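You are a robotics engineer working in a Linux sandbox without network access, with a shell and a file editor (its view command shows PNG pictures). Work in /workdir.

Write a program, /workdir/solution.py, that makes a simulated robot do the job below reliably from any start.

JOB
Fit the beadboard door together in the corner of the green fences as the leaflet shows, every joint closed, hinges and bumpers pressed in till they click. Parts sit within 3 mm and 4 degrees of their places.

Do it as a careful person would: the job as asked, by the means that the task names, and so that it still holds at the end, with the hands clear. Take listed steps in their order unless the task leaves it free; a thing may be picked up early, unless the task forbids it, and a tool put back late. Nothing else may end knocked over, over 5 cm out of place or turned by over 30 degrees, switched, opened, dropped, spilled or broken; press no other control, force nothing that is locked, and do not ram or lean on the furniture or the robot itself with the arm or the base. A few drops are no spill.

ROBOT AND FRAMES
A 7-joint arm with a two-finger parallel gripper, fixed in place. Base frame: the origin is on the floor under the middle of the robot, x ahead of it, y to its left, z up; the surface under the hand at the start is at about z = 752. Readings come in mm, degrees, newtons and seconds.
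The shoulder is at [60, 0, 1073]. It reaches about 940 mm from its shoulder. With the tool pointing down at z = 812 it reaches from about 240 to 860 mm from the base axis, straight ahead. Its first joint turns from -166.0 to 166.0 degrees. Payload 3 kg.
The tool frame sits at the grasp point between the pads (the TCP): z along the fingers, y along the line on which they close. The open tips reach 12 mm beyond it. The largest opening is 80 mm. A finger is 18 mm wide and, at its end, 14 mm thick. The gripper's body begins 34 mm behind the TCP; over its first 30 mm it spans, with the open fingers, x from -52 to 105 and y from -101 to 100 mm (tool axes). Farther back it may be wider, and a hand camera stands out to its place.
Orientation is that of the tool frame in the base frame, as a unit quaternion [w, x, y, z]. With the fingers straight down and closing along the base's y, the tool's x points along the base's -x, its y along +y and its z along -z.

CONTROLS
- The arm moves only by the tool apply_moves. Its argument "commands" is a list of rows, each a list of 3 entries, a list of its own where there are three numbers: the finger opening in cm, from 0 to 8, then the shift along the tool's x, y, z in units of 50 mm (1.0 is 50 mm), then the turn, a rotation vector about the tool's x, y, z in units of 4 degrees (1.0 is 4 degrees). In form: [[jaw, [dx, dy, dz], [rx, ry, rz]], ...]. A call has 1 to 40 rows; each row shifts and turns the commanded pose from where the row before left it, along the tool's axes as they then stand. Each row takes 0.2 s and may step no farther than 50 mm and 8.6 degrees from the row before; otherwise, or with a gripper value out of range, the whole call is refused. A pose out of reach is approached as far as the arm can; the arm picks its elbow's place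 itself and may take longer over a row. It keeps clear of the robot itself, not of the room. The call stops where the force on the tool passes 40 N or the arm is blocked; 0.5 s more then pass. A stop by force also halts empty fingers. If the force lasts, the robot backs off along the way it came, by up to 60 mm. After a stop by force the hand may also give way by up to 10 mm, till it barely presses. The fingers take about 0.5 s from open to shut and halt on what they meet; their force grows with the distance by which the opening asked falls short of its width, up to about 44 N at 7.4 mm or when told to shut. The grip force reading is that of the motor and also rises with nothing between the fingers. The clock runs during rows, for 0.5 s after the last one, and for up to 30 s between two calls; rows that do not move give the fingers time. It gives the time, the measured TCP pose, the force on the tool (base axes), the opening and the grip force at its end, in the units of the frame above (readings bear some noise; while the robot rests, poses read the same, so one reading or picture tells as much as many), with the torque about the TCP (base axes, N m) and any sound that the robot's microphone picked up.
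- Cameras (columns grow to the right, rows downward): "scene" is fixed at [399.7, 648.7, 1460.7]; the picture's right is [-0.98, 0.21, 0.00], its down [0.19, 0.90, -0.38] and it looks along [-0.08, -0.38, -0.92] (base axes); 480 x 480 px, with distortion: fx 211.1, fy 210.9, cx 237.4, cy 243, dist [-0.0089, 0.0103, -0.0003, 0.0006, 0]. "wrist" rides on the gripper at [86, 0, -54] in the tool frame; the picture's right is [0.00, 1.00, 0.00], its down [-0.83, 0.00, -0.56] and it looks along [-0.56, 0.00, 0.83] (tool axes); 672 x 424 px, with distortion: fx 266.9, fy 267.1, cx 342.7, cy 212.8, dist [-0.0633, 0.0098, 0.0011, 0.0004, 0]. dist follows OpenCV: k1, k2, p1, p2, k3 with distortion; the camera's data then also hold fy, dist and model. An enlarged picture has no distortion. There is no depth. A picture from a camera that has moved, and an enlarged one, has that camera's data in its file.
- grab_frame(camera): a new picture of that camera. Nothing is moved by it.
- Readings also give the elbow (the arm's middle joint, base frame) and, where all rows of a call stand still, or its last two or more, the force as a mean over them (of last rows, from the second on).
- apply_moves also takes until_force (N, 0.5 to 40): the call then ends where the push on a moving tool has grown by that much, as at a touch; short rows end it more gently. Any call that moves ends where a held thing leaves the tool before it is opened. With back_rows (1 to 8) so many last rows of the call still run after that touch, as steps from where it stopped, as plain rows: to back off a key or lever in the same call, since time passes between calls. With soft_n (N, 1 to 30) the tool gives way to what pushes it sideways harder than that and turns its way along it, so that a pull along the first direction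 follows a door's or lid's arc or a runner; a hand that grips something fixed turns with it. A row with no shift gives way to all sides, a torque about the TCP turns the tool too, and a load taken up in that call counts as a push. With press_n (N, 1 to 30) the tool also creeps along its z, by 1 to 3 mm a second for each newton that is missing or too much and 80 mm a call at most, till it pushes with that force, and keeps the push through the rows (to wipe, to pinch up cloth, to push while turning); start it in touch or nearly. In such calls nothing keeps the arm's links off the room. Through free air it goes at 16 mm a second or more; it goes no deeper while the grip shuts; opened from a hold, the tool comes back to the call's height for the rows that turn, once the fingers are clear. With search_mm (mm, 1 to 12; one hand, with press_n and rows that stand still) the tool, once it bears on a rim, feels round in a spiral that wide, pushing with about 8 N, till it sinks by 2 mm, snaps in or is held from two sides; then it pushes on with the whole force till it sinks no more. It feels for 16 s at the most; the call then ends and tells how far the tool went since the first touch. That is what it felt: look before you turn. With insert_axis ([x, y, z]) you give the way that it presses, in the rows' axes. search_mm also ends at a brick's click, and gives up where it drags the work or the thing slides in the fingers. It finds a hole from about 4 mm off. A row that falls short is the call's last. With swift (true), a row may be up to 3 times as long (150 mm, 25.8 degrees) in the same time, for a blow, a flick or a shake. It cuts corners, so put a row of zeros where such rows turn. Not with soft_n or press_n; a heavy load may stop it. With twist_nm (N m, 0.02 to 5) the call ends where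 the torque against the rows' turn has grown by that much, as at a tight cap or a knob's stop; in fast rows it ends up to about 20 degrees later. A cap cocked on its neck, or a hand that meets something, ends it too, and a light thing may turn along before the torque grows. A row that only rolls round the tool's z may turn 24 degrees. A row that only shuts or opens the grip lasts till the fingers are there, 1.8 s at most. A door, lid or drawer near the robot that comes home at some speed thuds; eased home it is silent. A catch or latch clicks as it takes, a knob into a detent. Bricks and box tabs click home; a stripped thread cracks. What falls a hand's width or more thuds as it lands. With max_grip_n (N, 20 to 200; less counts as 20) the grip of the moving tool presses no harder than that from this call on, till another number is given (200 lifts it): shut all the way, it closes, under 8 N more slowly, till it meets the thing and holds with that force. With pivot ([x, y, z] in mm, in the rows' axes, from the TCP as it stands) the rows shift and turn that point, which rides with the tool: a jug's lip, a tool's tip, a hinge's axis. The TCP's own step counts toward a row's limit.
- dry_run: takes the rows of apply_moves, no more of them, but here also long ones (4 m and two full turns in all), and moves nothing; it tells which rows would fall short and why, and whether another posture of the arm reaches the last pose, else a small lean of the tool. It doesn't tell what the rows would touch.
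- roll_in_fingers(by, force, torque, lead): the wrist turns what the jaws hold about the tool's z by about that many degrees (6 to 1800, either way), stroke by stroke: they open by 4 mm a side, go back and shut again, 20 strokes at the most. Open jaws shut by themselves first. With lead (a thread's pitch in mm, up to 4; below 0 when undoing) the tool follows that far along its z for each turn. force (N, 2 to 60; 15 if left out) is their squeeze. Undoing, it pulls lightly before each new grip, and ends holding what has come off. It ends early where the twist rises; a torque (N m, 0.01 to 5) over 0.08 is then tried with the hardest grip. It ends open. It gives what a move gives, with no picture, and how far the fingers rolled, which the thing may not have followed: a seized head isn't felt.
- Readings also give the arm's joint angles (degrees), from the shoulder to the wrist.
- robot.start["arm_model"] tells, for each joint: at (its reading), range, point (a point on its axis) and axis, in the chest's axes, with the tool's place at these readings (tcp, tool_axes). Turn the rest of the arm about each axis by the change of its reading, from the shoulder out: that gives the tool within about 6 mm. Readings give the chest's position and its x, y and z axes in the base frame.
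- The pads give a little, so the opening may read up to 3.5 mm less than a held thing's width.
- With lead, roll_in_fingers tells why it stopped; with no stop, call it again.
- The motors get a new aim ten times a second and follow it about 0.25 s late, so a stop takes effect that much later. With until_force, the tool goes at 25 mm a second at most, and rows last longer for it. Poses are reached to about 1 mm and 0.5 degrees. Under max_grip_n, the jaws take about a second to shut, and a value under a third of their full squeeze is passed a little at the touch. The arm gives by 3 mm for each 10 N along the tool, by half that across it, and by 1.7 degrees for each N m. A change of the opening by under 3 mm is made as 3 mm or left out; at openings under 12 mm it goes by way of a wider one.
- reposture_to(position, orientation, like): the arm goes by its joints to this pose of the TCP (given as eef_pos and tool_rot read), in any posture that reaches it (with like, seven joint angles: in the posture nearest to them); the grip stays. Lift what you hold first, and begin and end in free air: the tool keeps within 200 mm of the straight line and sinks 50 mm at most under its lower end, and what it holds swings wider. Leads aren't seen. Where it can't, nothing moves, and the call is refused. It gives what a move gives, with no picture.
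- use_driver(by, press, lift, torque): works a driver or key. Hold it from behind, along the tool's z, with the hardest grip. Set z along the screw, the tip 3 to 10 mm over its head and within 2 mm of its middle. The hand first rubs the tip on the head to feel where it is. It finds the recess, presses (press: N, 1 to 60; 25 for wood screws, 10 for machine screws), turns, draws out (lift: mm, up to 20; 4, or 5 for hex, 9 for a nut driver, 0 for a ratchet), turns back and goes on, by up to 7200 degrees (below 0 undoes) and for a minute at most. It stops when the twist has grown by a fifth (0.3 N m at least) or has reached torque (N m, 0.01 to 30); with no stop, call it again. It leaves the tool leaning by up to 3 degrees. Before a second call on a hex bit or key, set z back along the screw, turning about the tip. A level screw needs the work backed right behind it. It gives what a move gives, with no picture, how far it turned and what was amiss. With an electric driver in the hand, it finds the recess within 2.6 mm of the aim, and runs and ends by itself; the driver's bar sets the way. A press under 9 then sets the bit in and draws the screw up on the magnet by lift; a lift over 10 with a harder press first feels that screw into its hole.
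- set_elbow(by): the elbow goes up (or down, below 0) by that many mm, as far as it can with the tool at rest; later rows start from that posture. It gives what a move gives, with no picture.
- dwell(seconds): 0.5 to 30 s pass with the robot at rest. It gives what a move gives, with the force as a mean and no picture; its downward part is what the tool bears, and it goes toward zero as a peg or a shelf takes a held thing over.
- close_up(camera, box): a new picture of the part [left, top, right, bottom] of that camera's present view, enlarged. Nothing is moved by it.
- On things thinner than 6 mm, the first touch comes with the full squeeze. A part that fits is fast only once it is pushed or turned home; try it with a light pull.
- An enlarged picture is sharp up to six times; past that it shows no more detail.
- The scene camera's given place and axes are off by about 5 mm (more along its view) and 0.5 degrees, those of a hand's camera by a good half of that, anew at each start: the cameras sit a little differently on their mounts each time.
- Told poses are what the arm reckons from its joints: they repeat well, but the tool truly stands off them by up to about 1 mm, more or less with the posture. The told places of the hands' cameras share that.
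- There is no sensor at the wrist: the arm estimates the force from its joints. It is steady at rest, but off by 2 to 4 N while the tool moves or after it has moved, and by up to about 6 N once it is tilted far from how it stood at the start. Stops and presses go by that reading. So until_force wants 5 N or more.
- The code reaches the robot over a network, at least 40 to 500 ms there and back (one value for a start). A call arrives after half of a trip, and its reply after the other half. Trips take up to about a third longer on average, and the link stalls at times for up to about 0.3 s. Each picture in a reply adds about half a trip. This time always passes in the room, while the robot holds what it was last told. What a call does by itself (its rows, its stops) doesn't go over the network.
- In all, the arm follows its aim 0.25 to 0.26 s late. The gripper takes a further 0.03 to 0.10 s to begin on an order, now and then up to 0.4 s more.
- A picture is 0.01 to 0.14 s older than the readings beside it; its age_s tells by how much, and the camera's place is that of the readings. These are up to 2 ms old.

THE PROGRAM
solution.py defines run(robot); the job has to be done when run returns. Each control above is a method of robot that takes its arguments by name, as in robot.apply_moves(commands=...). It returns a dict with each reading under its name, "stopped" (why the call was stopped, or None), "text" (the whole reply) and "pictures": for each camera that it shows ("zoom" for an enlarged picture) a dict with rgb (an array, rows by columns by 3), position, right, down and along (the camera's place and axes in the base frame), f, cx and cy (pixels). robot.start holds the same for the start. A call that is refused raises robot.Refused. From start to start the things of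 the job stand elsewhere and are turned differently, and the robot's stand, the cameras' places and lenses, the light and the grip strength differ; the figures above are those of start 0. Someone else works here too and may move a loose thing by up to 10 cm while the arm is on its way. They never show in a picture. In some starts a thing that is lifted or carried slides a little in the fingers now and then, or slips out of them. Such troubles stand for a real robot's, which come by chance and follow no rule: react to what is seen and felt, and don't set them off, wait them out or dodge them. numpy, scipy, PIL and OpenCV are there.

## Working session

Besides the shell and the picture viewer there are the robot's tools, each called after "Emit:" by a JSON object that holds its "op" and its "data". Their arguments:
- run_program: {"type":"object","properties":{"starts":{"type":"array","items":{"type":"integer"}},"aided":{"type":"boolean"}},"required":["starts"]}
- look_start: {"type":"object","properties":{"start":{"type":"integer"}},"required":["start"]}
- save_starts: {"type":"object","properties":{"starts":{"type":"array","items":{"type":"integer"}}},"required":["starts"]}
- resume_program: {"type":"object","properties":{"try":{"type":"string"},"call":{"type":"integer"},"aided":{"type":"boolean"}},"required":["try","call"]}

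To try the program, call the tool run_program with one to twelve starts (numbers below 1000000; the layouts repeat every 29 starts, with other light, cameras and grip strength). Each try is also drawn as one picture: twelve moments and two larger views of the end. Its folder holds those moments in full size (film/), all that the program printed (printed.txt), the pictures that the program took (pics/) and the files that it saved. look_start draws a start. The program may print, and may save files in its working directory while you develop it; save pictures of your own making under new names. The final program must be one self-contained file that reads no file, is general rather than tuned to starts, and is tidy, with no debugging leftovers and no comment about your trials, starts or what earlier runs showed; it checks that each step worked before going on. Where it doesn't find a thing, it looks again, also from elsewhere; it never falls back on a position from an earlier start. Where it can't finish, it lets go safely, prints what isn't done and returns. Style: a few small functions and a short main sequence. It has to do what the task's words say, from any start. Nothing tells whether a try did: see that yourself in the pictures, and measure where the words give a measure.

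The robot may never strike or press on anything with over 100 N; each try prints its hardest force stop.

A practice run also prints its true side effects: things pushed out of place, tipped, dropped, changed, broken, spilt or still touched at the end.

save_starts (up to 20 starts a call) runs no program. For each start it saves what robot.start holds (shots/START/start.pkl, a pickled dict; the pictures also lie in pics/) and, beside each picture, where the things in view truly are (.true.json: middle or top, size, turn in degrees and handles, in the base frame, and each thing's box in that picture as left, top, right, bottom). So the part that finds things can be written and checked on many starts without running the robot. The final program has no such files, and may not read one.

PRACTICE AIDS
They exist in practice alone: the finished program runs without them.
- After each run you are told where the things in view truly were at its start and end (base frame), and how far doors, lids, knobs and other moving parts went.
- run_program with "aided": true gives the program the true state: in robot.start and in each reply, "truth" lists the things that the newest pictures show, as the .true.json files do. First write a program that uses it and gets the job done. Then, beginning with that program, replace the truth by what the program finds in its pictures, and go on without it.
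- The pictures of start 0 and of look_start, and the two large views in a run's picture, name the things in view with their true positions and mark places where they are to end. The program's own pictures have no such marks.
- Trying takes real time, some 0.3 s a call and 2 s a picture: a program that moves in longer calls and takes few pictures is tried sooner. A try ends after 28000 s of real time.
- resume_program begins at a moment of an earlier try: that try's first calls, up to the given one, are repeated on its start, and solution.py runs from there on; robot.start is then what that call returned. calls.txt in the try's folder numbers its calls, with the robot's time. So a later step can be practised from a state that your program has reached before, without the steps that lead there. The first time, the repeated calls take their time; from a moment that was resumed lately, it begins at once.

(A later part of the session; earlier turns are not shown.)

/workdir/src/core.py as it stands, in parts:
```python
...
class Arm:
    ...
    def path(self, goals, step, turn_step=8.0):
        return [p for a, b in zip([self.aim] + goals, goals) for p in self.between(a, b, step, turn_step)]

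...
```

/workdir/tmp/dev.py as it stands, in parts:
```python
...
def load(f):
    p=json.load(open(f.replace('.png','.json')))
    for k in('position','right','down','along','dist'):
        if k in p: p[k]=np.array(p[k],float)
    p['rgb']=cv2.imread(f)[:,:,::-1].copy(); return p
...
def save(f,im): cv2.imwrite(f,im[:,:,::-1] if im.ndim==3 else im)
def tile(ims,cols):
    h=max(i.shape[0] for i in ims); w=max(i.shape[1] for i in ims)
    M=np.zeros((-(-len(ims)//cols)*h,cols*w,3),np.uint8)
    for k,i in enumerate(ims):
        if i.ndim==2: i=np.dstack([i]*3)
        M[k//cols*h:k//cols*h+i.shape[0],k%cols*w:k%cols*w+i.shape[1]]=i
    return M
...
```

```bash
cd /workdir && ls && ls tmp runs && cat src/core.py
```

```text
pics
runs
shots
solution.py
src
start0
tmp
runs:
003_start1
004_start0
005_start0
006_start10
007_start0
008_start0
009_start0
009_start6
010_start0
011_start0
012_start0

tmp:
base.py
cal0.npy
cal0.py
dat.py
dev.py
exp.py
hm.py
jig0.py
jigs0.json
lay.py
lg.sh
m1.png
m2.png
m3.png
meas.py
mont.py
import itertools

import cv2
import numpy as np
from scipy import ndimage, optimize
from scipy.spatial import ConvexHull
from scipy.spatial.transform import Rotation

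# The bench frame has its origin on the table under the inner corner of the fences. X runs along the
# fence of the first rail, the door lies toward -Y, and Z is up. Lengths are in mm, angles in degrees.
TABLE_GUESS = 740.0
BOARD_Z, STRIP_Z, FENCE_Z, SCREW_Z = 12.0, 18.5, 21.0, 21.7
BOARD = (-24, 324, -290, 24)
FENCES = [(-24, 324, 0, 24), (-24, 0, -290, 0)]
STRIPS = [(60, 218, -102, -86), (60, 218, -186, -170)]
SCREWS = np.array([(-12, 12), (150.2, 12), (309.6, 12), (-12, -130.4), (-12, -269.9)])
JIG_MIDDLE = np.array([150.0, -133.0, BOARD_Z])
SHOULDER = np.array([60.0, 0.0, 1073.0])
CAMERA_MOUNT = np.array([86.0, 0.0, -54.0])
TIP = 12.4
OPEN = 80.0


class Trouble(Exception):
    """A step that did not work."""


# ---------------------------------------------------------------- geometry

def turn(axis, degrees):
    return Rotation.from_euler(axis, degrees, degrees=True).as_matrix()


def wrap(degrees, period=360.0):
    return (degrees + period / 2) % period - period / 2


def unit(degrees):
    return np.array([np.cos(np.radians(degrees)), np.sin(np.radians(degrees)), 0.0])


def bearing(vector):
    return np.degrees(np.arctan2(vector[1], vector[0]))


def up(height):
    return np.array([0.0, 0.0, height])


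class Frame:
    """A rigid placement: axes R at the point p."""

    def __init__(self, p=(0, 0, 0), R=np.eye(3)):
        self.p, self.R = np.array(p, float), np.array(R, float)

    @staticmethod
    def flat(x, y, z, yaw):
        return Frame((x, y, z), turn("z", yaw))

    def __call__(self, points):
        return np.asarray(points, float) @ self.R.T + self.p

    def __matmul__(self, other):
        return Frame(self(other.p), self.R @ other.R)

    def inverse(self):
        return Frame(-self.p @ self.R, self.R.T)

    def shifted(self, by):
        return Frame(self.p + by, self.R)

    def nudged(self, shift, rotation):
        """Shifted and turned (a rotation vector) about its own origin, in the outer axes."""
        return Frame(self.p + shift, Rotation.from_rotvec(rotation, degrees=True).as_matrix() @ self.R)

    def toward(self, other, share):
        rotation = Rotation.from_matrix(other.R @ self.R.T).as_rotvec(True)
        return self.nudged(share * (other.p - self.p), share * rotation)

    @property
    def yaw(self):
        return bearing(self.R[:, 0])


FLIP = np.diag([-1.0, 1.0, -1.0])


def tool_pose(p, heading, lean=0.0, roll=0.0):
    """The hand camera looks toward the heading; with a lean above 0 the wrist tips that way too."""
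    return Frame(p, turn("ZYX", [heading, lean, roll]) @ FLIP)


def tool_angles(pose):
    return Rotation.from_matrix(pose.R @ FLIP).as_euler("ZYX", degrees=True)


def camera_pose(target, heading, distance, lean, slant):
    """A tool pose whose camera sees the target at that distance, the ray slanted from the vertical."""
    pose = tool_pose((0, 0, 0), heading, lean)
    ray = unit(heading) * np.sin(np.radians(slant)) - up(np.cos(np.radians(slant)))
    return pose.shifted(target - distance * ray - pose(CAMERA_MOUNT))


# ---------------------------------------------------------------- pictures

class View:
    """A picture with its camera placed in the bench frame."""

    def __init__(self, picture, bench=Frame(), mount=Frame(), opening=None):
        self.rgb = picture["rgb"].astype(np.float32)
        self.told = Frame(picture["position"], np.c_[picture["right"], picture["down"], picture["along"]])
        self.focal = np.array([picture["f"], picture.get("fy", picture["f"])])
        self.centre = np.array([picture["cx"], picture["cy"]])
        self.dist = np.array(picture.get("dist", np.zeros(5)))
        self.opening = opening
        self.place(bench, mount)

    def place(self, bench, mount):
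        self.camera = bench.inverse() @ self.told @ mount

    def project(self, points):
        local = (np.asarray(points, float) - self.camera.p) @ self.camera.R
        depth = np.maximum(local[..., 2], 1e-3)
        x, y = local[..., 0] / depth, local[..., 1] / depth
        r2 = np.minimum(x * x + y * y, 4.0)
        k1, k2, p1, p2, k3 = self.dist
        k = 1 + r2 * (k1 + r2 * (k2 + r2 * k3))
        bent = [x * k + 2 * p1 * x * y + p2 * (r2 + 2 * x * x), y * k + p1 * (r2 + 2 * y * y) + 2 * p2 * x * y]
        return np.clip(np.stack(bent, -1) * self.focal + self.centre, -2e4, 2e4)

    def sample(self, image, pixels, outside=0.0):
        pixels = pixels.astype(np.float32)
        return cv2.remap(image, pixels[..., 0], pixels[..., 1], cv2.INTER_LINEAR, borderValue=(outside,) * 4)


class Plan:
    """A level grid on which pictures are laid out as seen from above."""

    def __init__(self, area, pitch):
        self.pitch, self.corner = pitch, np.array([area[0], area[2]], float)
        self.x, self.y = np.meshgrid(np.arange(area[0], area[1], pitch), np.arange(area[2], area[3], pitch))

    def points(self, z):
        return np.stack([self.x, self.y, np.full(self.x.shape, float(z))], -1)

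    def draw(self, view, image, z, outside=0.0):
        return view.sample(image, view.project(self.points(z)), outside)

    def place_of(self, column, row):
        return self.corner + np.array([column, row]) * self.pitch


def inside(x, y, boxes):
    return np.any([(x >= a) & (x <= b) & (y >= c) & (y <= d) for a, b, c, d in boxes], axis=0)


def greenness(rgb):
    return np.clip((rgb[..., 1] - np.maximum(rgb[..., 0], rgb[..., 2])) / (rgb[..., 1] + 8) / 0.15, 0, 1)


# ---------------------------------------------------------------- the arm

class Arm:
    """Moves the tool in the bench frame and keeps track of the commanded pose."""

    def __init__(self, robot):
        self.robot, self.reading = robot, robot.start
        self.bench, self.mount = Frame(), Frame()
        self.aim_in_base, self.jaw = self.pose, robot.start["gripper_width"]
        self.heard = ""

    @property
    def pose(self):
        w, x, y, z = self.reading["tool_rot"]
        return self.bench.inverse() @ Frame(self.reading["eef_pos"], Rotation.from_quat([x, y, z, w]).as_matrix())

    @property
    def aim(self):
        return self.bench.inverse() @ self.aim_in_base

    @property
    def width(self):
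        return self.reading["gripper_width"]

    @property
    def force(self):
        return np.array(self.reading["contact_force"]) @ self.bench.R

    @property
    def shoulder(self):
        return self.bench.inverse()(SHOULDER)

    def outward(self, point):
        return bearing(point - self.shoulder)

    def radius(self, point):
        return np.linalg.norm((point - self.shoulder)[:2])

    def wrist_state(self, pose):
        """Bearing and radius from the shoulder, height, and the tool's angles within the wrist's range."""
        heading, lean, roll = tool_angles(pose)
        outward = wrap(self.outward(pose.p) + self.bench.yaw) - self.bench.yaw
        return np.array([outward, self.radius(pose.p), pose.p[2], wrap(heading - outward - 45) + 45, lean, roll])

    def between(self, a, b, step, turn_step=8.0):
        """Poses from a to b: on a line if they are close, else round the shoulder and within the wrist's range."""
        start, end = self.wrist_state(a), self.wrist_state(b)
        change, length = end - start, np.linalg.norm(b.p - a.p)
        angle = np.linalg.norm([change[0] + change[3], change[4], change[5]])
        count = int(max(1, np.ceil(length * 1.1 / step), np.ceil(angle * 1.05 / turn_step)))
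        poses = []
        for t in np.arange(1, count + 1) / count:
            outward, radius, z, heading, lean, roll = start + t * change
            swing = self.shoulder * (1, 1, 0) + radius * unit(outward) + up(z)
            poses.append(tool_pose(a.p + t * (b.p - a.p) if length < 700 else swing, outward + heading, lean, roll))
        return poses

    def rows(self, poses):
        steps = [a.inverse() @ b for a, b in zip([self.aim] + poses, poses)]
        return [[self.jaw / 10, (s.p / 50).tolist(), (Rotation.from_matrix(s.R).as_rotvec(True) / 4).tolist()]
                for s in steps]

    def path(self, goals, step, turn_step=8.0):
        return [p for a, b in zip([self.aim] + goals, goals) for p in self.between(a, b, step, turn_step)]

    def can_reach(self, *goals):
        poses = self.path(list(goals), 400, 60)
        return "would fall short" not in self.robot.dry_run(commands=self.rows(poses))

    def move(self, *goals, jaw=None, step=45.0, rest=0, **options):
        """Goes through the goals, and tells why it stopped early, if it did."""
        self.jaw = self.jaw if jaw is None else float(np.clip(jaw, 0, OPEN))
        poses = self.path(list(goals), step)
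        poses += [poses[-1] if poses else self.aim] * rest
        for first in range(0, len(poses), 40):
            part = poses[first:first + 40]
            self.reading = self.robot.apply_moves(commands=self.rows(part), **options)
            self.heard += self.reading["text"]
            self.aim_in_base = self.bench @ part[-1]
            if self.reading["stopped"] or np.linalg.norm(self.pose.p - self.aim.p) > 6:
                self.aim_in_base = self.bench @ self.pose
                return self.reading["stopped"] or "the pose was not reached"
        if np.linalg.norm(self.force) < 4 and not options.get("press_n"):
            self.aim_in_base = self.bench @ self.aim.toward(self.pose, 0.3)
        return None

    def picture(self):
        return View(self.robot.grab_frame(camera="wrist")["pictures"]["wrist"], self.bench, self.mount, self.width)


# ---------------------------------------------------------------- the jig and the camera's mount

def match_jig(view):
    """The score and the rough frame of the best match of the jig's green pattern in a picture."""
    plan = Plan((-500, 1200, -1000, 1000), 6)
    green = plan.draw(view, greenness(view.rgb), TABLE_GUESS + 18)
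    offsets = Plan((-240, 241, -240, 241), 6).points(0)
    best = (-1.0, None)
    for yaw in range(-180, 180, 3):
        x, y, _ = np.moveaxis(offsets @ turn("z", yaw) + JIG_MIDDLE, -1, 0)
        painted = inside(x, y, FENCES + STRIPS)
        bare = inside(x, y, [BOARD]) & ~painted
        kernel = (painted / painted.sum() - bare / bare.sum()).astype(np.float32)
        _, score, _, cell = cv2.minMaxLoc(cv2.filter2D(green, -1, kernel, borderType=cv2.BORDER_CONSTANT))
        if score > best[0]:
            middle = Frame.flat(*plan.place_of(*cell), TABLE_GUESS, yaw)
            best = (score, middle @ Frame(-JIG_MIDDLE * (1, 1, 0)))
    return best


def find_screws(view):
    """(index, pixel) of the fence screws: small spots with green all round."""
    plan = Plan((-80, 380, -340, 80), 0.5)
    rgb = plan.draw(view, view.rgb, SCREW_Z)
    tint = (rgb[..., 1] - (rgb[..., 0] + rgb[..., 2]) / 2) / (rgb.mean(-1) + 10)
    green = greenness(rgb) > 0.8
    if not green.any():
        return []
    _, _, stats, centres = cv2.connectedComponentsWithStats((tint < np.median(tint[green]) / 2).astype(np.uint8))
    found = []
    for (_, _, w, h, area), centre in zip(stats, centres):
        place = plan.place_of(*centre)
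        index = np.linalg.norm(SCREWS - place, axis=1).argmin()
        if 80 < area < 350 and max(w, h) < 26 and np.linalg.norm(SCREWS[index] - place) < 40:
            found.append((index, view.project([*place, SCREW_Z])))
    return found


def calibrate(arm, views):
    """Solves the jig's frame and the camera's true place on the hand from the screws in several views."""
    sightings = [(view, find_screws(view)) for view in views]
    sightings = [(view, seen) for view, seen in sightings if seen]
    if sum(len(seen) for _, seen in sightings) < 14:
        raise Trouble("the fences are not seen well enough")

    def frames(x):
        return arm.bench @ Frame.flat(*x[:4]), Frame().nudged(x[4:7], x[7:])

    def misfit(x):
        errors = [x[4:7] / 20, x[7:] / 2]
        for view, seen in sightings:
            view.place(*frames(x))
            errors += [view.project([*SCREWS[index], SCREW_Z]) - pixel for index, pixel in seen]
        return np.concatenate(errors)

    fit = optimize.least_squares(misfit, np.zeros(10), loss="soft_l1", f_scale=0.4)
    if np.median(np.abs(fit.fun)) > 0.5:
        raise Trouble("the views of the fences do not agree")
    arm.bench, arm.mount = frames(fit.x)
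    for view in views:
        view.place(arm.bench, arm.mount)
    return fit


def look_at_jig(arm):
    views = []
    for heading, distance, lean, slant in ((-80, 320, 20, 4), (0, 400, 25, 2), (0, 300, -5, 24), (90, 330, 25, 0),
                                           (180, 330, 10, 12), (180, 300, 38, -14)):
        arm.move(camera_pose(JIG_MIDDLE, arm.outward(JIG_MIDDLE) + heading, distance, lean, slant), jaw=OPEN, rest=2)
        views.append(arm.picture())
    return views
```

```bash
cd /workdir && cat tmp/exp.py && cat solution.py && cat tmp/lg.sh tmp/dev.py tmp/dat.py
```

```text
exec(open('/workdir/src/core.py').read())
import pickle
LOG=open('log.txt','w',buffering=1)
def log(*a): print(*[np.round(x,1) if isinstance(x,(np.ndarray,float)) else x for x in a],file=LOG)
def truth(arm,pic=True):
    r=arm.robot.grab_frame(camera='scene') if pic else arm.reading
    return [(t['name'],arm.bench.inverse()(t['centre']),wrap(t['yaw']-arm.bench.yaw),t['tilt']) for t in r['truth']]
def st(arm,tag,s=None):
    r=arm.reading
    extra=[l for l in r['text'].split('\n') if l.split(':')[0] not in ('time_s','eef_pos','tool_rot','contact_force','ft_torque','gripper_width','grip_force','joint angles','elbow','chest position','chest axes','mean force') and 'joints allow' not in l]
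    log(tag,'t',r['time_s'],'p',arm.pose.p,'a',tool_angles(arm.pose),'F',arm.force,'w',arm.width,r['grip_force'],[e[:200] for e in extra])
def zoom(arm,target,half):
    cam=arm.pose(CAMERA_MOUNT)
    v=arm.picture(); u,w=v.project(target); d=np.linalg.norm(target-v.camera.p)
    h=min(330,max(56,half*267/d))
    box=np.clip([u-h,w-h*.63,u+h,w+h*.63],0,[672,424,672,424])
    return arm.robot.close_up(camera='wrist',box=box.tolist())
def setup(robot):
    arm=Arm(robot)
    sc,arm.bench=max((match_jig(View(p)) for p in robot.start['pictures'].values()),key=lambda m:m[0])
    arm.move(Frame([*arm.pose.p[:2],max(arm.pose.p[2],310)],arm.pose.R))
    calibrate(arm,look_at_jig(arm))
    pickle.dump(dict(bench=(arm.bench.p,arm.bench.R),mount=(arm.mount.p,arm.mount.R)),open('cal.pkl','wb'))
    return arm
def resume(robot,d):
    arm=Arm(robot); D=pickle.load(open(d+'/cal.pkl','rb')); arm.bench=Frame(*D['bench']); arm.mount=Frame(*D['mount'])
    pickle.dump(D,open('cal.pkl','wb'))
    return arm
def push(arm,end,heading,back,jaw,force,tipz):
    # end: where the fingers' leading face should end
    d=unit(heading)
    e=tool_pose(np.array([*end,tipz+TIP])-9.3*d,heading)
    a=e.shifted(-back*d)
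    arm.move(Frame([*arm.aim.p[:2],max(arm.aim.p[2],55)],arm.aim.R),Frame([*a.p[:2],55],a.R),jaw=jaw)
    s=arm.move(a,until_force=8)
    if s: st(arm,' down',s)
    s=arm.move(e.shifted(-3*d),until_force=force,step=4)
    if s: st(arm,' push early',s)
    else: log('   F',arm.force)
    s=arm.move(e.shifted(6*d),until_force=force,step=1)
    st(arm,' push',s)
    log('  face off',(arm.pose.p-e.p)@d)
    arm.move(arm.aim.shifted(-3*d),arm.aim.shifted(-3*d+up(25)))
def carry(arm,name,part,w,tip,slot):
    for k in range(4):
        opts=[]
        for d in (90,-90):
            g=tool_pose((0,0,tip+TIP),d)
            a,b=part@g,slot@g
            opts.append((max(abs(arm.wrist_state(a)[3]-45),abs(arm.wrist_state(b)[3]-45)),a,b))
        _,a,b=min(opts,key=lambda o:o[0])
        arm.move(Frame([*arm.aim.p[:2],max(arm.aim.p[2],90)],arm.aim.R),a.shifted(up(70)),jaw=w+7)
        arm.move(a.shifted(up(24)),rest=1)
        t=min([t for t in truth(arm) if t[0]==name],key=lambda t:np.linalg.norm(t[1]-part.p))
        if np.linalg.norm((t[1]-part.p)[:2])<2: break
        part=Frame.flat(*t[1][:2],0,t[2]); log('moved',t)
    s=arm.move(a,until_force=8)
    if s: st(arm,' descend',s)
    arm.move(jaw=0,rest=5); log(' w',arm.width)
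    s=arm.move(a.shifted(up(45)),b.shifted(up(30)),step=30,rest=1)
    if s: st(arm,' carry',s)
    arm.move(b.shifted(up(4)))
    st(arm,' lower',arm.move(b.shifted(up(-2)),until_force=6,step=1))
    arm.move(jaw=w+6,rest=3)
    arm.move(b.shifted(up(40)))
def touch(arm,a,d,dist,force=6):
    arm.move(a,rest=1)
    s=arm.move(a.shifted(np.array(d)*dist),until_force=force,step=0.7)
    p=arm.pose.p.copy(); f=arm.force
    arm.move(a)
    return p.round(1),f.round(1),s is not None
exec(open('/workdir/tmp/exp.py').read())
def run(robot):
    arm=resume(robot,'/workdir/runs/010_start0')
    T=truth(arm)
    def get(n): return [Frame.flat(*t[1][:2],0,t[2]) for t in truth(arm) if t[0]==n and t[1][2]<12]
    def show():
        arm.move(camera_pose(JIG_MIDDLE,90,260,20,8),jaw=80)
        r=robot.grab_frame(camera='wrist'); o=[]
        for t in r['truth']:
            p=arm.bench.inverse()(t['centre'])
            if -10<p[0]<330 and -300<p[1]<10: o+=[t['name'][:4],p,float(wrap(t['yaw']-arm.bench.yaw)),t['tilt']]
        log(*o)
    log('hinge stile')
    carry(arm,'hinge stile',get('hinge stile')[0],54,10.5,Frame.flat(30,-136,BOARD_Z,0))
    push(arm,(27,-260),90,14,20,12,BOARD_Z+3)
    push(arm,(54,-130),180,10,80,12,STRIP_Z+2.5)
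    show()
    log('rail')
    r=sorted(get('door rail'),key=lambda f:f.p[0])
    carry(arm,'door rail',r[0],54,10.5,Frame.flat(156,-30,BOARD_Z,-90))
    push(arm,(150,-54),90,10,80,10,STRIP_Z+2.5)
    push(arm,(235,-27),180,24,10,25,BOARD_Z+3)
    show()
    # drag the slat away from the wall
    s=min(get('beadboard slat'),key=lambda f:f.p[0])
    arm.move(tool_pose(s.p+up(80),180),jaw=60)
    arm.move(tool_pose(s.p+up(TIP+16),180)); arm.move(tool_pose(s.p+up(TIP+10.5),180),step=1)
    arm.move(arm.aim.shifted([70,0,0]),step=6); st(arm,'drag'); arm.move(arm.aim.shifted(up(50)))
    for k in range(4):
        s=min(get('beadboard slat'),key=lambda f:arm.radius(f.p))
        log('slat',k,s.p)
        x=75.5+43*k
        carry(arm,'beadboard slat',s,43,2.5,Frame.flat(x+20,-146,STRIP_Z,0))
        push(arm,(x+21.5,-140),180,27,80,8,STRIP_Z+2.5)
        push(arm,(x,-214.5),90,24,0,20,BOARD_Z+3)
        show()
    log('rail')
    carry(arm,'door rail',r[1],54,4,Frame.flat(158,-261,BOARD_Z,90))
    push(arm,(235,-261),180,25,10,20,BOARD_Z+3)
    push(arm,(140,-260),90,35,80,25,BOARD_Z+3)
    show()
    log('closing')
    carry(arm,'closing stile',get('closing stile')[0],54,4,Frame.flat(275,-136,BOARD_Z,180))
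    push(arm,(275,-260),90,14,10,10,BOARD_Z+3)
    push(arm,(280,-130),180,29,80,30,BOARD_Z+3)
    show()
    arm.move(camera_pose(JIG_MIDDLE,90,260,20,8),jaw=80)
    robot.close_up(camera='wrist',box=[150,20,530,330])
#!/bin/bash
d=${1:-$(ls -dt /workdir/runs/*/ | head -1)}
sed -e 's/the force on the tool changed by as much as was asked; the commanded pose now lies on the row.s line, as far along as the tool got/F/' -e "s/'stops so far[^']*',\? \?//" -e 's/array//g' -e 's/np.float64//g' -e 's/  */ /g' $d/log.txt | cut -c1-260
import numpy as np, cv2, json, glob, pickle, sys
from scipy.spatial.transform import Rotation as Rot
from scipy.optimize import least_squares
def load(f):
    p=json.load(open(f.replace('.png','.json')))
    for k in('position','right','down','along','dist'):
        if k in p: p[k]=np.array(p[k],float)
    p['rgb']=cv2.imread(f)[:,:,::-1].copy(); return p
def camRT(p,d=None):
    R=np.c_[p['right'],p['down'],p['along']]; t=p['position']
    if d is not None: t=t+R@d[:3]; R=R@Rot.from_rotvec(np.radians(d[3:6])).as_matrix()
    return R,t
def proj(p,P,d=None):
    R,t=camRT(p,d)
    Q=(np.atleast_2d(np.array(P,float))-t)@R
    x=Q[:,0]/Q[:,2]; y=Q[:,1]/Q[:,2]
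    if d is not None and len(d)>6: x=x*(1+d[6]/100); y=y*(1+d[6]/100)
    if 'dist' in p:
        k1,k2,p1,p2,k3=p['dist']; r2=x*x+y*y; k=1+k1*r2+k2*r2*r2+k3*r2**3
        x,y=x*k+2*p1*x*y+p2*(r2+2*x*x), y*k+p1*(r2+2*y*y)+2*p2*x*y
    uv=np.c_[p['f']*x+p['cx'],p.get('fy',p['f'])*y+p['cy']]
    uv[Q[:,2]<1]=-1e4
    return uv
def ray(p,uv,d=None):
    R,t=camRT(p,d)
    K=np.array([[p['f'],0,p['cx']],[0,p.get('fy',p['f']),p['cy']],[0,0,1]])
    n=cv2.undistortPointsIter(np.array(uv,float).reshape(-1,1,2),K,p.get('dist',np.zeros(5)),None,None,(3,40,1e-9)).reshape(-1,2)
    return t,np.c_[n,np.ones(len(n))]@R.T
def hit(p,uv,z,d=None):
    t,r=ray(p,uv,d); return t+r*((z-t[2])/r[:,2])[:,None]
def ortho(p,o,yaw,xr,yr,z,res,d=None):
    xs=np.arange(xr[0],xr[1],res); ys=np.arange(yr[1],yr[0],-res)
    X,Y=np.meshgrid(xs,ys); c,s=np.cos(np.radians(yaw)),np.sin(np.radians(yaw))
    P=np.c_[o[0]+c*X.ravel()-s*Y.ravel(),o[1]+s*X.ravel()+c*Y.ravel(),np.full(X.size,z)]
    uv=proj(p,P,d).reshape(*X.shape,2).astype(np.float32)
    return cv2.remap(p['rgb'],uv[...,0],uv[...,1],cv2.INTER_CUBIC)
def save(f,im): cv2.imwrite(f,im[:,:,::-1] if im.ndim==3 else im)
def tile(ims,cols):
    h=max(i.shape[0] for i in ims); w=max(i.shape[1] for i in ims)
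    M=np.zeros((-(-len(ims)//cols)*h,cols*w,3),np.uint8)
    for k,i in enumerate(ims):
        if i.ndim==2: i=np.dstack([i]*3)
        M[k//cols*h:k//cols*h+i.shape[0],k%cols*w:k%cols*w+i.shape[1]]=i
    return M
def grid(im,xr,yr,res,step):
    im=im.copy()
    for x in np.arange(np.ceil(xr[0]/step)*step,xr[1],step):
        u=int(round((x-xr[0])/res)); im[::4,min(u,im.shape[1]-1)]=(0,255,255); cv2.putText(im,'%g'%x,(u+1,10),0,.33,(255,255,0))
    for y in np.arange(np.ceil(yr[0]/step)*step,yr[1],step):
        v=int(round((yr[1]-y)/res)); im[min(v,im.shape[0]-1),::4]=(0,255,255); cv2.putText(im,'%g'%y,(0,v-1),0,.33,(255,255,0))
    return im
import sys,pickle,glob; sys.path.insert(0,'/workdir/tmp'); sys.path.insert(0,'/workdir/src')
from dev import save,tile,load,grid
exec(open('/workdir/src/core.py').read())
def data(d):
    D=pickle.load(open(d+'/data.pkl','rb')); b=Frame(*D['bench']); m=Frame(*D['mount'])
    views=[(t,View(p,b,m,w)) for t,p,w in D['pics']]
    tr=[(t['name'],b.inverse()(t['centre']),wrap(t['yaw']-b.yaw),t['tilt']) for t in D['truth']]
    return views,tr,b,m
```

```bash
cd /workdir && ls runs/012_start0 runs/012_start0/pics runs/012_start0/film && bash tmp/lg.sh runs/012_start0 | head -60
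```

```text
runs/012_start0:
cal.pkl
calls.txt
film
film.png
log.txt
pics
printed.txt
solution.py

runs/012_start0/film:
00_21s.png
01_29s.png
02_56s.png
03_73s.png
04_99s.png
05_120s.png
06_160s.png
07_186s.png
08_219s.png
09_250s.png
10_326s.png
11_368s.png

runs/012_start0/pics:
018_wrist.json
018_wrist.png
019_scene.json
019_scene.png
020_scene.json
020_scene.png
024_scene.json
024_scene.png
027_scene.json
027_scene.png
051_wrist.json
051_wrist.png
052_scene.json
052_scene.png
056_scene.json
056_scene.png
080_wrist.json
080_wrist.png
081_scene.json
081_scene.png
088_scene.json
088_scene.png
091_scene.json
091_scene.png
114_wrist.json
114_wrist.png
115_scene.json
115_scene.png
118_scene.json
118_scene.png
140_wrist.json
140_wrist.png
141_scene.json
141_scene.png
144_scene.json
144_scene.png
166_wrist.json
166_wrist.png
167_scene.json
167_scene.png
170_scene.json
170_scene.png
191_wrist.json
191_wrist.png
194_scene.json
194_scene.png
215_wrist.json
215_wrist.png
216_scene.json
216_scene.png
219_scene.json
219_scene.png
239_wrist.json
239_wrist.png
241_zoom.json
241_zoom.png
hinge stile
moved ('hinge stile', ([-84.01395393, -96.60109687, 9.21228701]), (-0.22568389377784115), 0)
 w 53.4
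 lower t 40.4 p [ 29.5 -135.4 34.7] a [90.2 0. 0. ] F [0.1 1.2 2.9] w 53.4 44.0 []
 F [0.3 0.1 0.7]
 push t 51.4 p [ 26.4 -269.1 27.3] a [89.8 0. 0. ] F [ 0.1 -0.7 1.4] w 20.7 0.0 ["stopped in row 11: F"]
 face off 0.2
 F [1.2 0.3 0.3]
 push t 61.1 p [ 63.1 -129.6 33.4] a [ 1.799e+02 2.000e-01 -1.000e-01] F [1.9 1.2 0.5] w 80.0 0.1 ["stopped in row 10: F"]
 face off 0.2
hing [ 26.9 -130.3 21.2] -0.2 0
rail
 w 53.4
 lower t 84.1 p [155.4 -30.2 35.3] a [-179.9 0. 0. ] F [-0.3 0.8 2.7] w 53.4 44.0 ["stopped in row 7: F"]
 F [ 0.1 -0.4 0.6]
 push t 94.5 p [150. -63.6 33.8] a [89.9 -0.1 -0. ] F [-0.7 -0.4 0.5] w 80.0 0.1 ["stopped in row 8: F"]
 face off -0.3
 F [0.3 0.4 2. ]
 push t 105.4 p [243.9 -27.1 28.8] a [179.9 0.3 -0.4] F [11.4 1.3 -0.1] w 9.4 0.2 []
 face off 0.4
hing [ 27.6 -131. 21.2] -0.2 0 door [150.2 -45.9 22.2] -99.2 0
drag t 118.7 p [-360. -244.9 25.2] a [-180. -0.3 -0. ] F [-2.8 1.2 6.8] w 60.1 0.1 []
slat 0 [-361.8 -244. 0. ]
 descend t 124.8 p [-361.6 -244.6 85.5] a [90. -0. 0.1] F [-0.5 -0.1 0.9] w 49.9 0.2 ["stopped in row 1: the arm was blocked (arm near the robot's body); the commanded pose is now the measured one"]
 w 0.0
 lower t 134.4 p [ 96.2 -146. 32.2] a [90. -0. 0.1] F [-0.1 0.1 1.1] w 0.0 33.9 []
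 F [1.3 0.3 0. ]
 push t 146.6 p [ 100.5 -139.5 34. ] a [-1.799e+02 -1.000e-01 -2.000e-01] F [0.8 0.1 0.7] w 79.6 0.0 []
 face off 5.8
 F [-0.2 -0.4 0.8]
 push t 157.8 p [ 75.5 -218.2 26.9] a [89.8 0. -0.1] F [-0.7 -0.8 1.4] w 0.0 34.3 []
 face off 5.6
hing [ 27.6 -131. 21.2] -0.2 0 door [150.2 -45.9 21.2] -99.2 0
slat 1 [-361.8 -244. 0. ]
 w 41.7
 lower t 177.1 p [ 137.8 -145.3 38.6] a [90. -0.5 -0.2] F [-0. -0.6 1.1] w 41.7 44.1 ["stopped in row 4: F"]
 F [1. 1. 0.5]
 push t 189.1 p [ 143.9 -140.1 33.7] a [179.7 -0.2 0.2] F [0.9 1.8 0.7] w 79.6 0.1 []
 face off 5.4
 F [-1.2 -1.5 0.7]
 push t 200.3 p [ 118.7 -218.2 27.2] a [90.1 -0.3 0. ] F [-1. -0.8 0.8] w 0.0 27.1 []
 face off 5.6
hing [ 27.6 -131. 21.2] -0.2 0 door [150.2 -45.9 21.2] -99.2 0 bead [ 113.2 -125. 31.2] 0.8 6
slat 2 [-317.4 -98.5 0. ]
 w 41.7
 lower t 219.3 p [ 181.5 -145.4 37.9] a [-89.9 0.6 0.3] F [-1.6 1.3 4.3] w 41.7 43.9 ["stopped in row 5: F"]
 F [-0.7 0.9 1.3]
 push t 231.4 p [ 186.8 -140.4 33.3] a [-179.9 0.3 0. ] F [-0.1 1.8 0.4] w 79.6 0.0 []
 face off 5.5
 F [-0.1 -0.6 1.3]
 push t 242.3 p [ 160.9 -218. 27.3] a [90. -0.1 0.2] F [ 0.1 -1.1 1.3] w 0.0 33.3 []
 face off 5.8
hing [ 27.6 -131. 21.2] -0.2 0 door [149.5 -45.2 21.2] -99.2 0 bead [ 155.6 -125.1 32.2] -0.2 6 bead [ 113.2 -125. 31.2] 0.8 6
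slat 3 [ 558.3 -200.2 0. ]
 w 41.7
 lower t 259.9 p [ 224.9 -145. 38.6] a [90.1 -0.6 -0.1] F [0.1 0.2 2.7] w 41.7 44.4 ["stopped in row 5: F"]
 F [1.1 0.6 0.3]
 push t 272.1 p [ 229.9 -140.7 33.9] a [1.797e+02 0.000e+00 1.000e-01] F [1.4 1.1 0.7] w 79.6 0.0 []
 face off 5.4
 F [-0.1 -1.5 1. ]
```

View /workdir/start0/pics/000_scene.png

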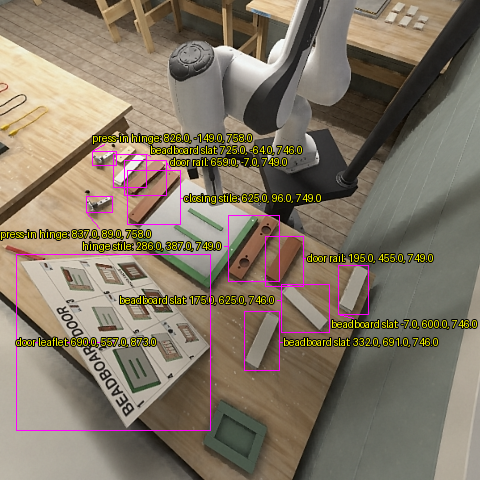

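```bash
cd /workdir && python3 -c "
import sys; sys.path.insert(0,'tmp')
from dev import *
ims=[cv2.imread('runs/012_start0/'+f)[:,:,::-1] for f in ['pics/080_wrist.png','pics/241_zoom.png']]
save('tmp/m1.png',tile(ims,1))
print(cv2.imread('runs/012_start0/film/04_99s.png').shape)
"; sed -n 60,100p runs/012_start0/calls.txt | cut -c1-200
```

```text
(400, 640, 3)
60 105.4 s apply_moves
61 106.5 s apply_moves
62 107.8 s apply_moves
63 108.0 s grab_frame
64 108.2 s grab_frame
65 112.4 s apply_moves
66 113.5 s apply_moves
67 115.5 s apply_moves
68 118.7 s apply_moves
69 119.7 s apply_moves
70 119.9 s grab_frame
71 123.2 s apply_moves
72 123.9 s apply_moves
73 124.0 s grab_frame
74 124.8 s apply_moves
75 126.9 s apply_moves
76 131.5 s apply_moves
77 132.3 s apply_moves
78 134.4 s apply_moves
79 135.8 s apply_moves
80 137.0 s apply_moves
81 140.4 s apply_moves
82 141.9 s apply_moves
83 143.9 s apply_moves
84 146.6 s apply_moves
85 147.6 s apply_moves
86 151.6 s apply_moves
87 153.3 s apply_moves
88 155.2 s apply_moves
89 157.8 s apply_moves
90 158.8 s apply_moves
91 160.4 s apply_moves
92 160.6 s grab_frame
93 160.8 s grab_frame
94 164.6 s apply_moves
95 166.0 s apply_moves
96 166.1 s grab_frame
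97 167.9 s apply_moves
98 169.7 s apply_moves
99 174.8 s apply_moves
100 175.6 s apply_moves
```

View /workdir/tmp/m1.png

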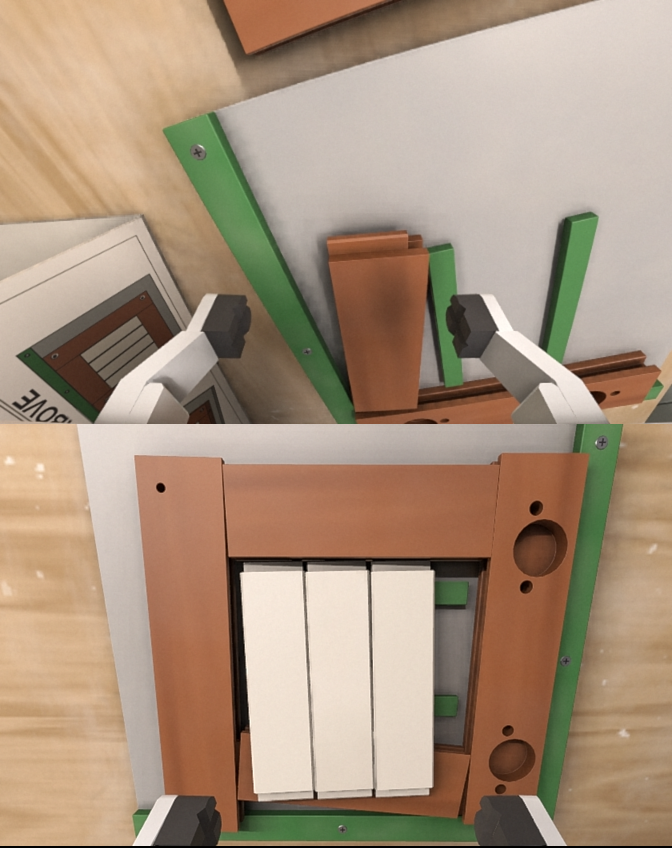

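View /workdir/runs/012_start0/film.png

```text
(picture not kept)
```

```bash
cd /workdir && python3 -c "
import sys; sys.path.insert(0,'tmp')
from dev import *
im=cv2.imread('runs/012_start0/film/05_120s.png')[:,:,::-1]
a=cv2.imread('runs/012_start0/pics/091_scene.png')[:,:,::-1]
b=cv2.imread('runs/012_start0/pics/088_scene.png')[:,:,::-1]
save('tmp/m1.png',tile([cv2.resize(x,None,fx=1.4,fy=1.4,interpolation=cv2.INTER_CUBIC) for x in (b,a)],2))
import pickle
s=pickle.load(open('shots/0/start.pkl','rb'))
print(s.keys()); print(s['arm_model']); print(s['text'][:1500])
"; cat runs/012_start0/printed.txt | head; tail -32 runs/012_start0/log.txt | cut -c1-250 | tail -22
```

```text
dict_keys(['stopped', 'text', 'time_s', 'eef_pos', 'tool_rot', 'contact_force', 'ft_torque', 'gripper_width', 'grip_force', 'joint angles', 'elbow', 'chest position', 'chest axes', 'pictures', 'arm_model'])
{'at': [39.35, -13.42, 0.23, 145.35, 0.05, 48.06, 39.49], 'range': [[-164.0, 164.0], [-99.0, 99.0], [-164.0, 164.0], [6.0, 174.0], [-164.0, 164.0], [-33.0, 179.0], [-209.0, 119.0]], 'point': [[60.0, 0.0, 0.0], [60.0, 0.0, 0.0], [3.3, -46.5, 307.4], [65.1, 4.6, 326.5], [327.9, 221.6, 131.3], [327.9, 221.6, 131.3], [395.8, 277.7, 24.3]], 'axis': [[0.0, 0.0, 1.0], [-0.6341, 0.7733, 0.0], [-0.1795, -0.1472, 0.9727], [-0.6371, 0.7707, -0.0009], [0.5738, 0.4736, -0.6682], [-0.6367, 0.7711, -0.0003], [0.0003, -0.0001, -1.0]], 'slides': [False, False, False, False, False, False, False], 'tcp': [395.8, 277.6, -75.7], 'tool_axes': [[-1.0, -0.0009, -0.0003], [-0.0009, 1.0, -0.0001], [0.0003, -0.0001, -1.0]]}
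time_s: 0.0
eef_pos: [395.6, 277.8, 997.3]
tool_rot: [0.0, -0.001, 1.0, 0.0]
contact_force: [0.0, 0.0, 0.0]
ft_torque: [0.0, 0.0, 0.0]
gripper_width: 80.0
grip_force: 0.0
joint angles: [39.4, -13.4, 0.2, 145.3, 0.1, 48.1, 39.5]
elbow: [65.0, 5.0, 1399.9]
chest position: [-0.0, -0.2, 1072.8]
chest axes: [[1.0, 0.0004, 0.0], [-0.0004, 1.0, 0.0], [0.0, 0.0, 1.0]]
  face off 5.3
hing [  27.6 -131.    21.2] -0.2 0 door [150.2 -44.5  21.2] -99.2 0 bead [ 155.6 -125.1   32.2] -0.2 6 bead [ 198.7 -126.    32.2] -0.2 7 bead [ 112.4 -125.7   31.2] 0.8 6
rail
 w 53.4
 lower t 300.1 p [ 158.4 -260.2   27.6] a [0.  0.  0.1] F [-1.   0.4  3. ] w 53.4 43.4 ['stops so far: 3, the hardest at 51 N']
   F [0.7 1.1 1.3]
 push t 314.9 p [ 242.9 -261.4   27.3] a [179.7   0.3  -0.2] F [12.   0.9  0. ] w 9.4 0.2 ['stops so far: 3, the hardest at 51 N']
  face off 1.4
   F [-0.4 -1.7  0.8]
 push t 326.3 p [ 140.1 -264.2   27.2] a [89.7 -0.1 -0. ] F [-0.5 -1.3  0.6] w 80.0 0.0 ['stops so far: 3, the hardest at 51 N']
  face off 5.1
hing [  27.6 -131.    21.2] -0.2 0 door [150.2 -44.5  21.2] -99.2 0 door [ 141.  -228.3   21.2] 89.8 0 bead [ 156.3 -118.8   32.2] -1.2 6 bead [ 198.7 -118.9   33.2] -1.2 7 bead [ 113.9 -118.6   32.2] -1.2 6
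closing
 w 53.8
 lower t 341.6 p [ 275.  -136.1   27.5] a [90.2  0.   0. ] F [-0.8  1.7  2.5] w 53.8 44.0 ['stops so far: 3, the hardest at 51 N']
   F [-0.4 -2.   1.2]
 push t 351.4 p [ 274.9 -269.9   27.3] a [89.9  0.1  0. ] F [-0.4 -1.3  1.6] w 9.8 0.1 ['stops so far: 3, the hardest at 51 N', "stopped in row 9: the force on the tool changed by as much as was asked; the commanded pose now lies on the row's line, a
  face off -0.6
   F [ 3.  -0.3  1.5]
 push t 362.4 p [ 291.6 -130.9   27.4] a [ 1.785e+02  3.000e-01 -1.000e-01] F [19.4  3.2 -1.8] w 79.6 0.2 ['stops so far: 3, the hardest at 51 N']
  face off -2.3
hing [  27.6 -131.    22.2] -0.2 0 clos [ 256.  -129.8   26.2] 178.8 2 door [143.2 -43.   26.2] -96.2 2 door [ 139.6 -228.3   22.2] 89.8 1 bead [ 152.8 -116.6   35.2] 1.8 8 bead [ 195.2 -116.8   37.2] 1.8 9 bead [ 108.9 -116.5   34.2] 1.8 7
```

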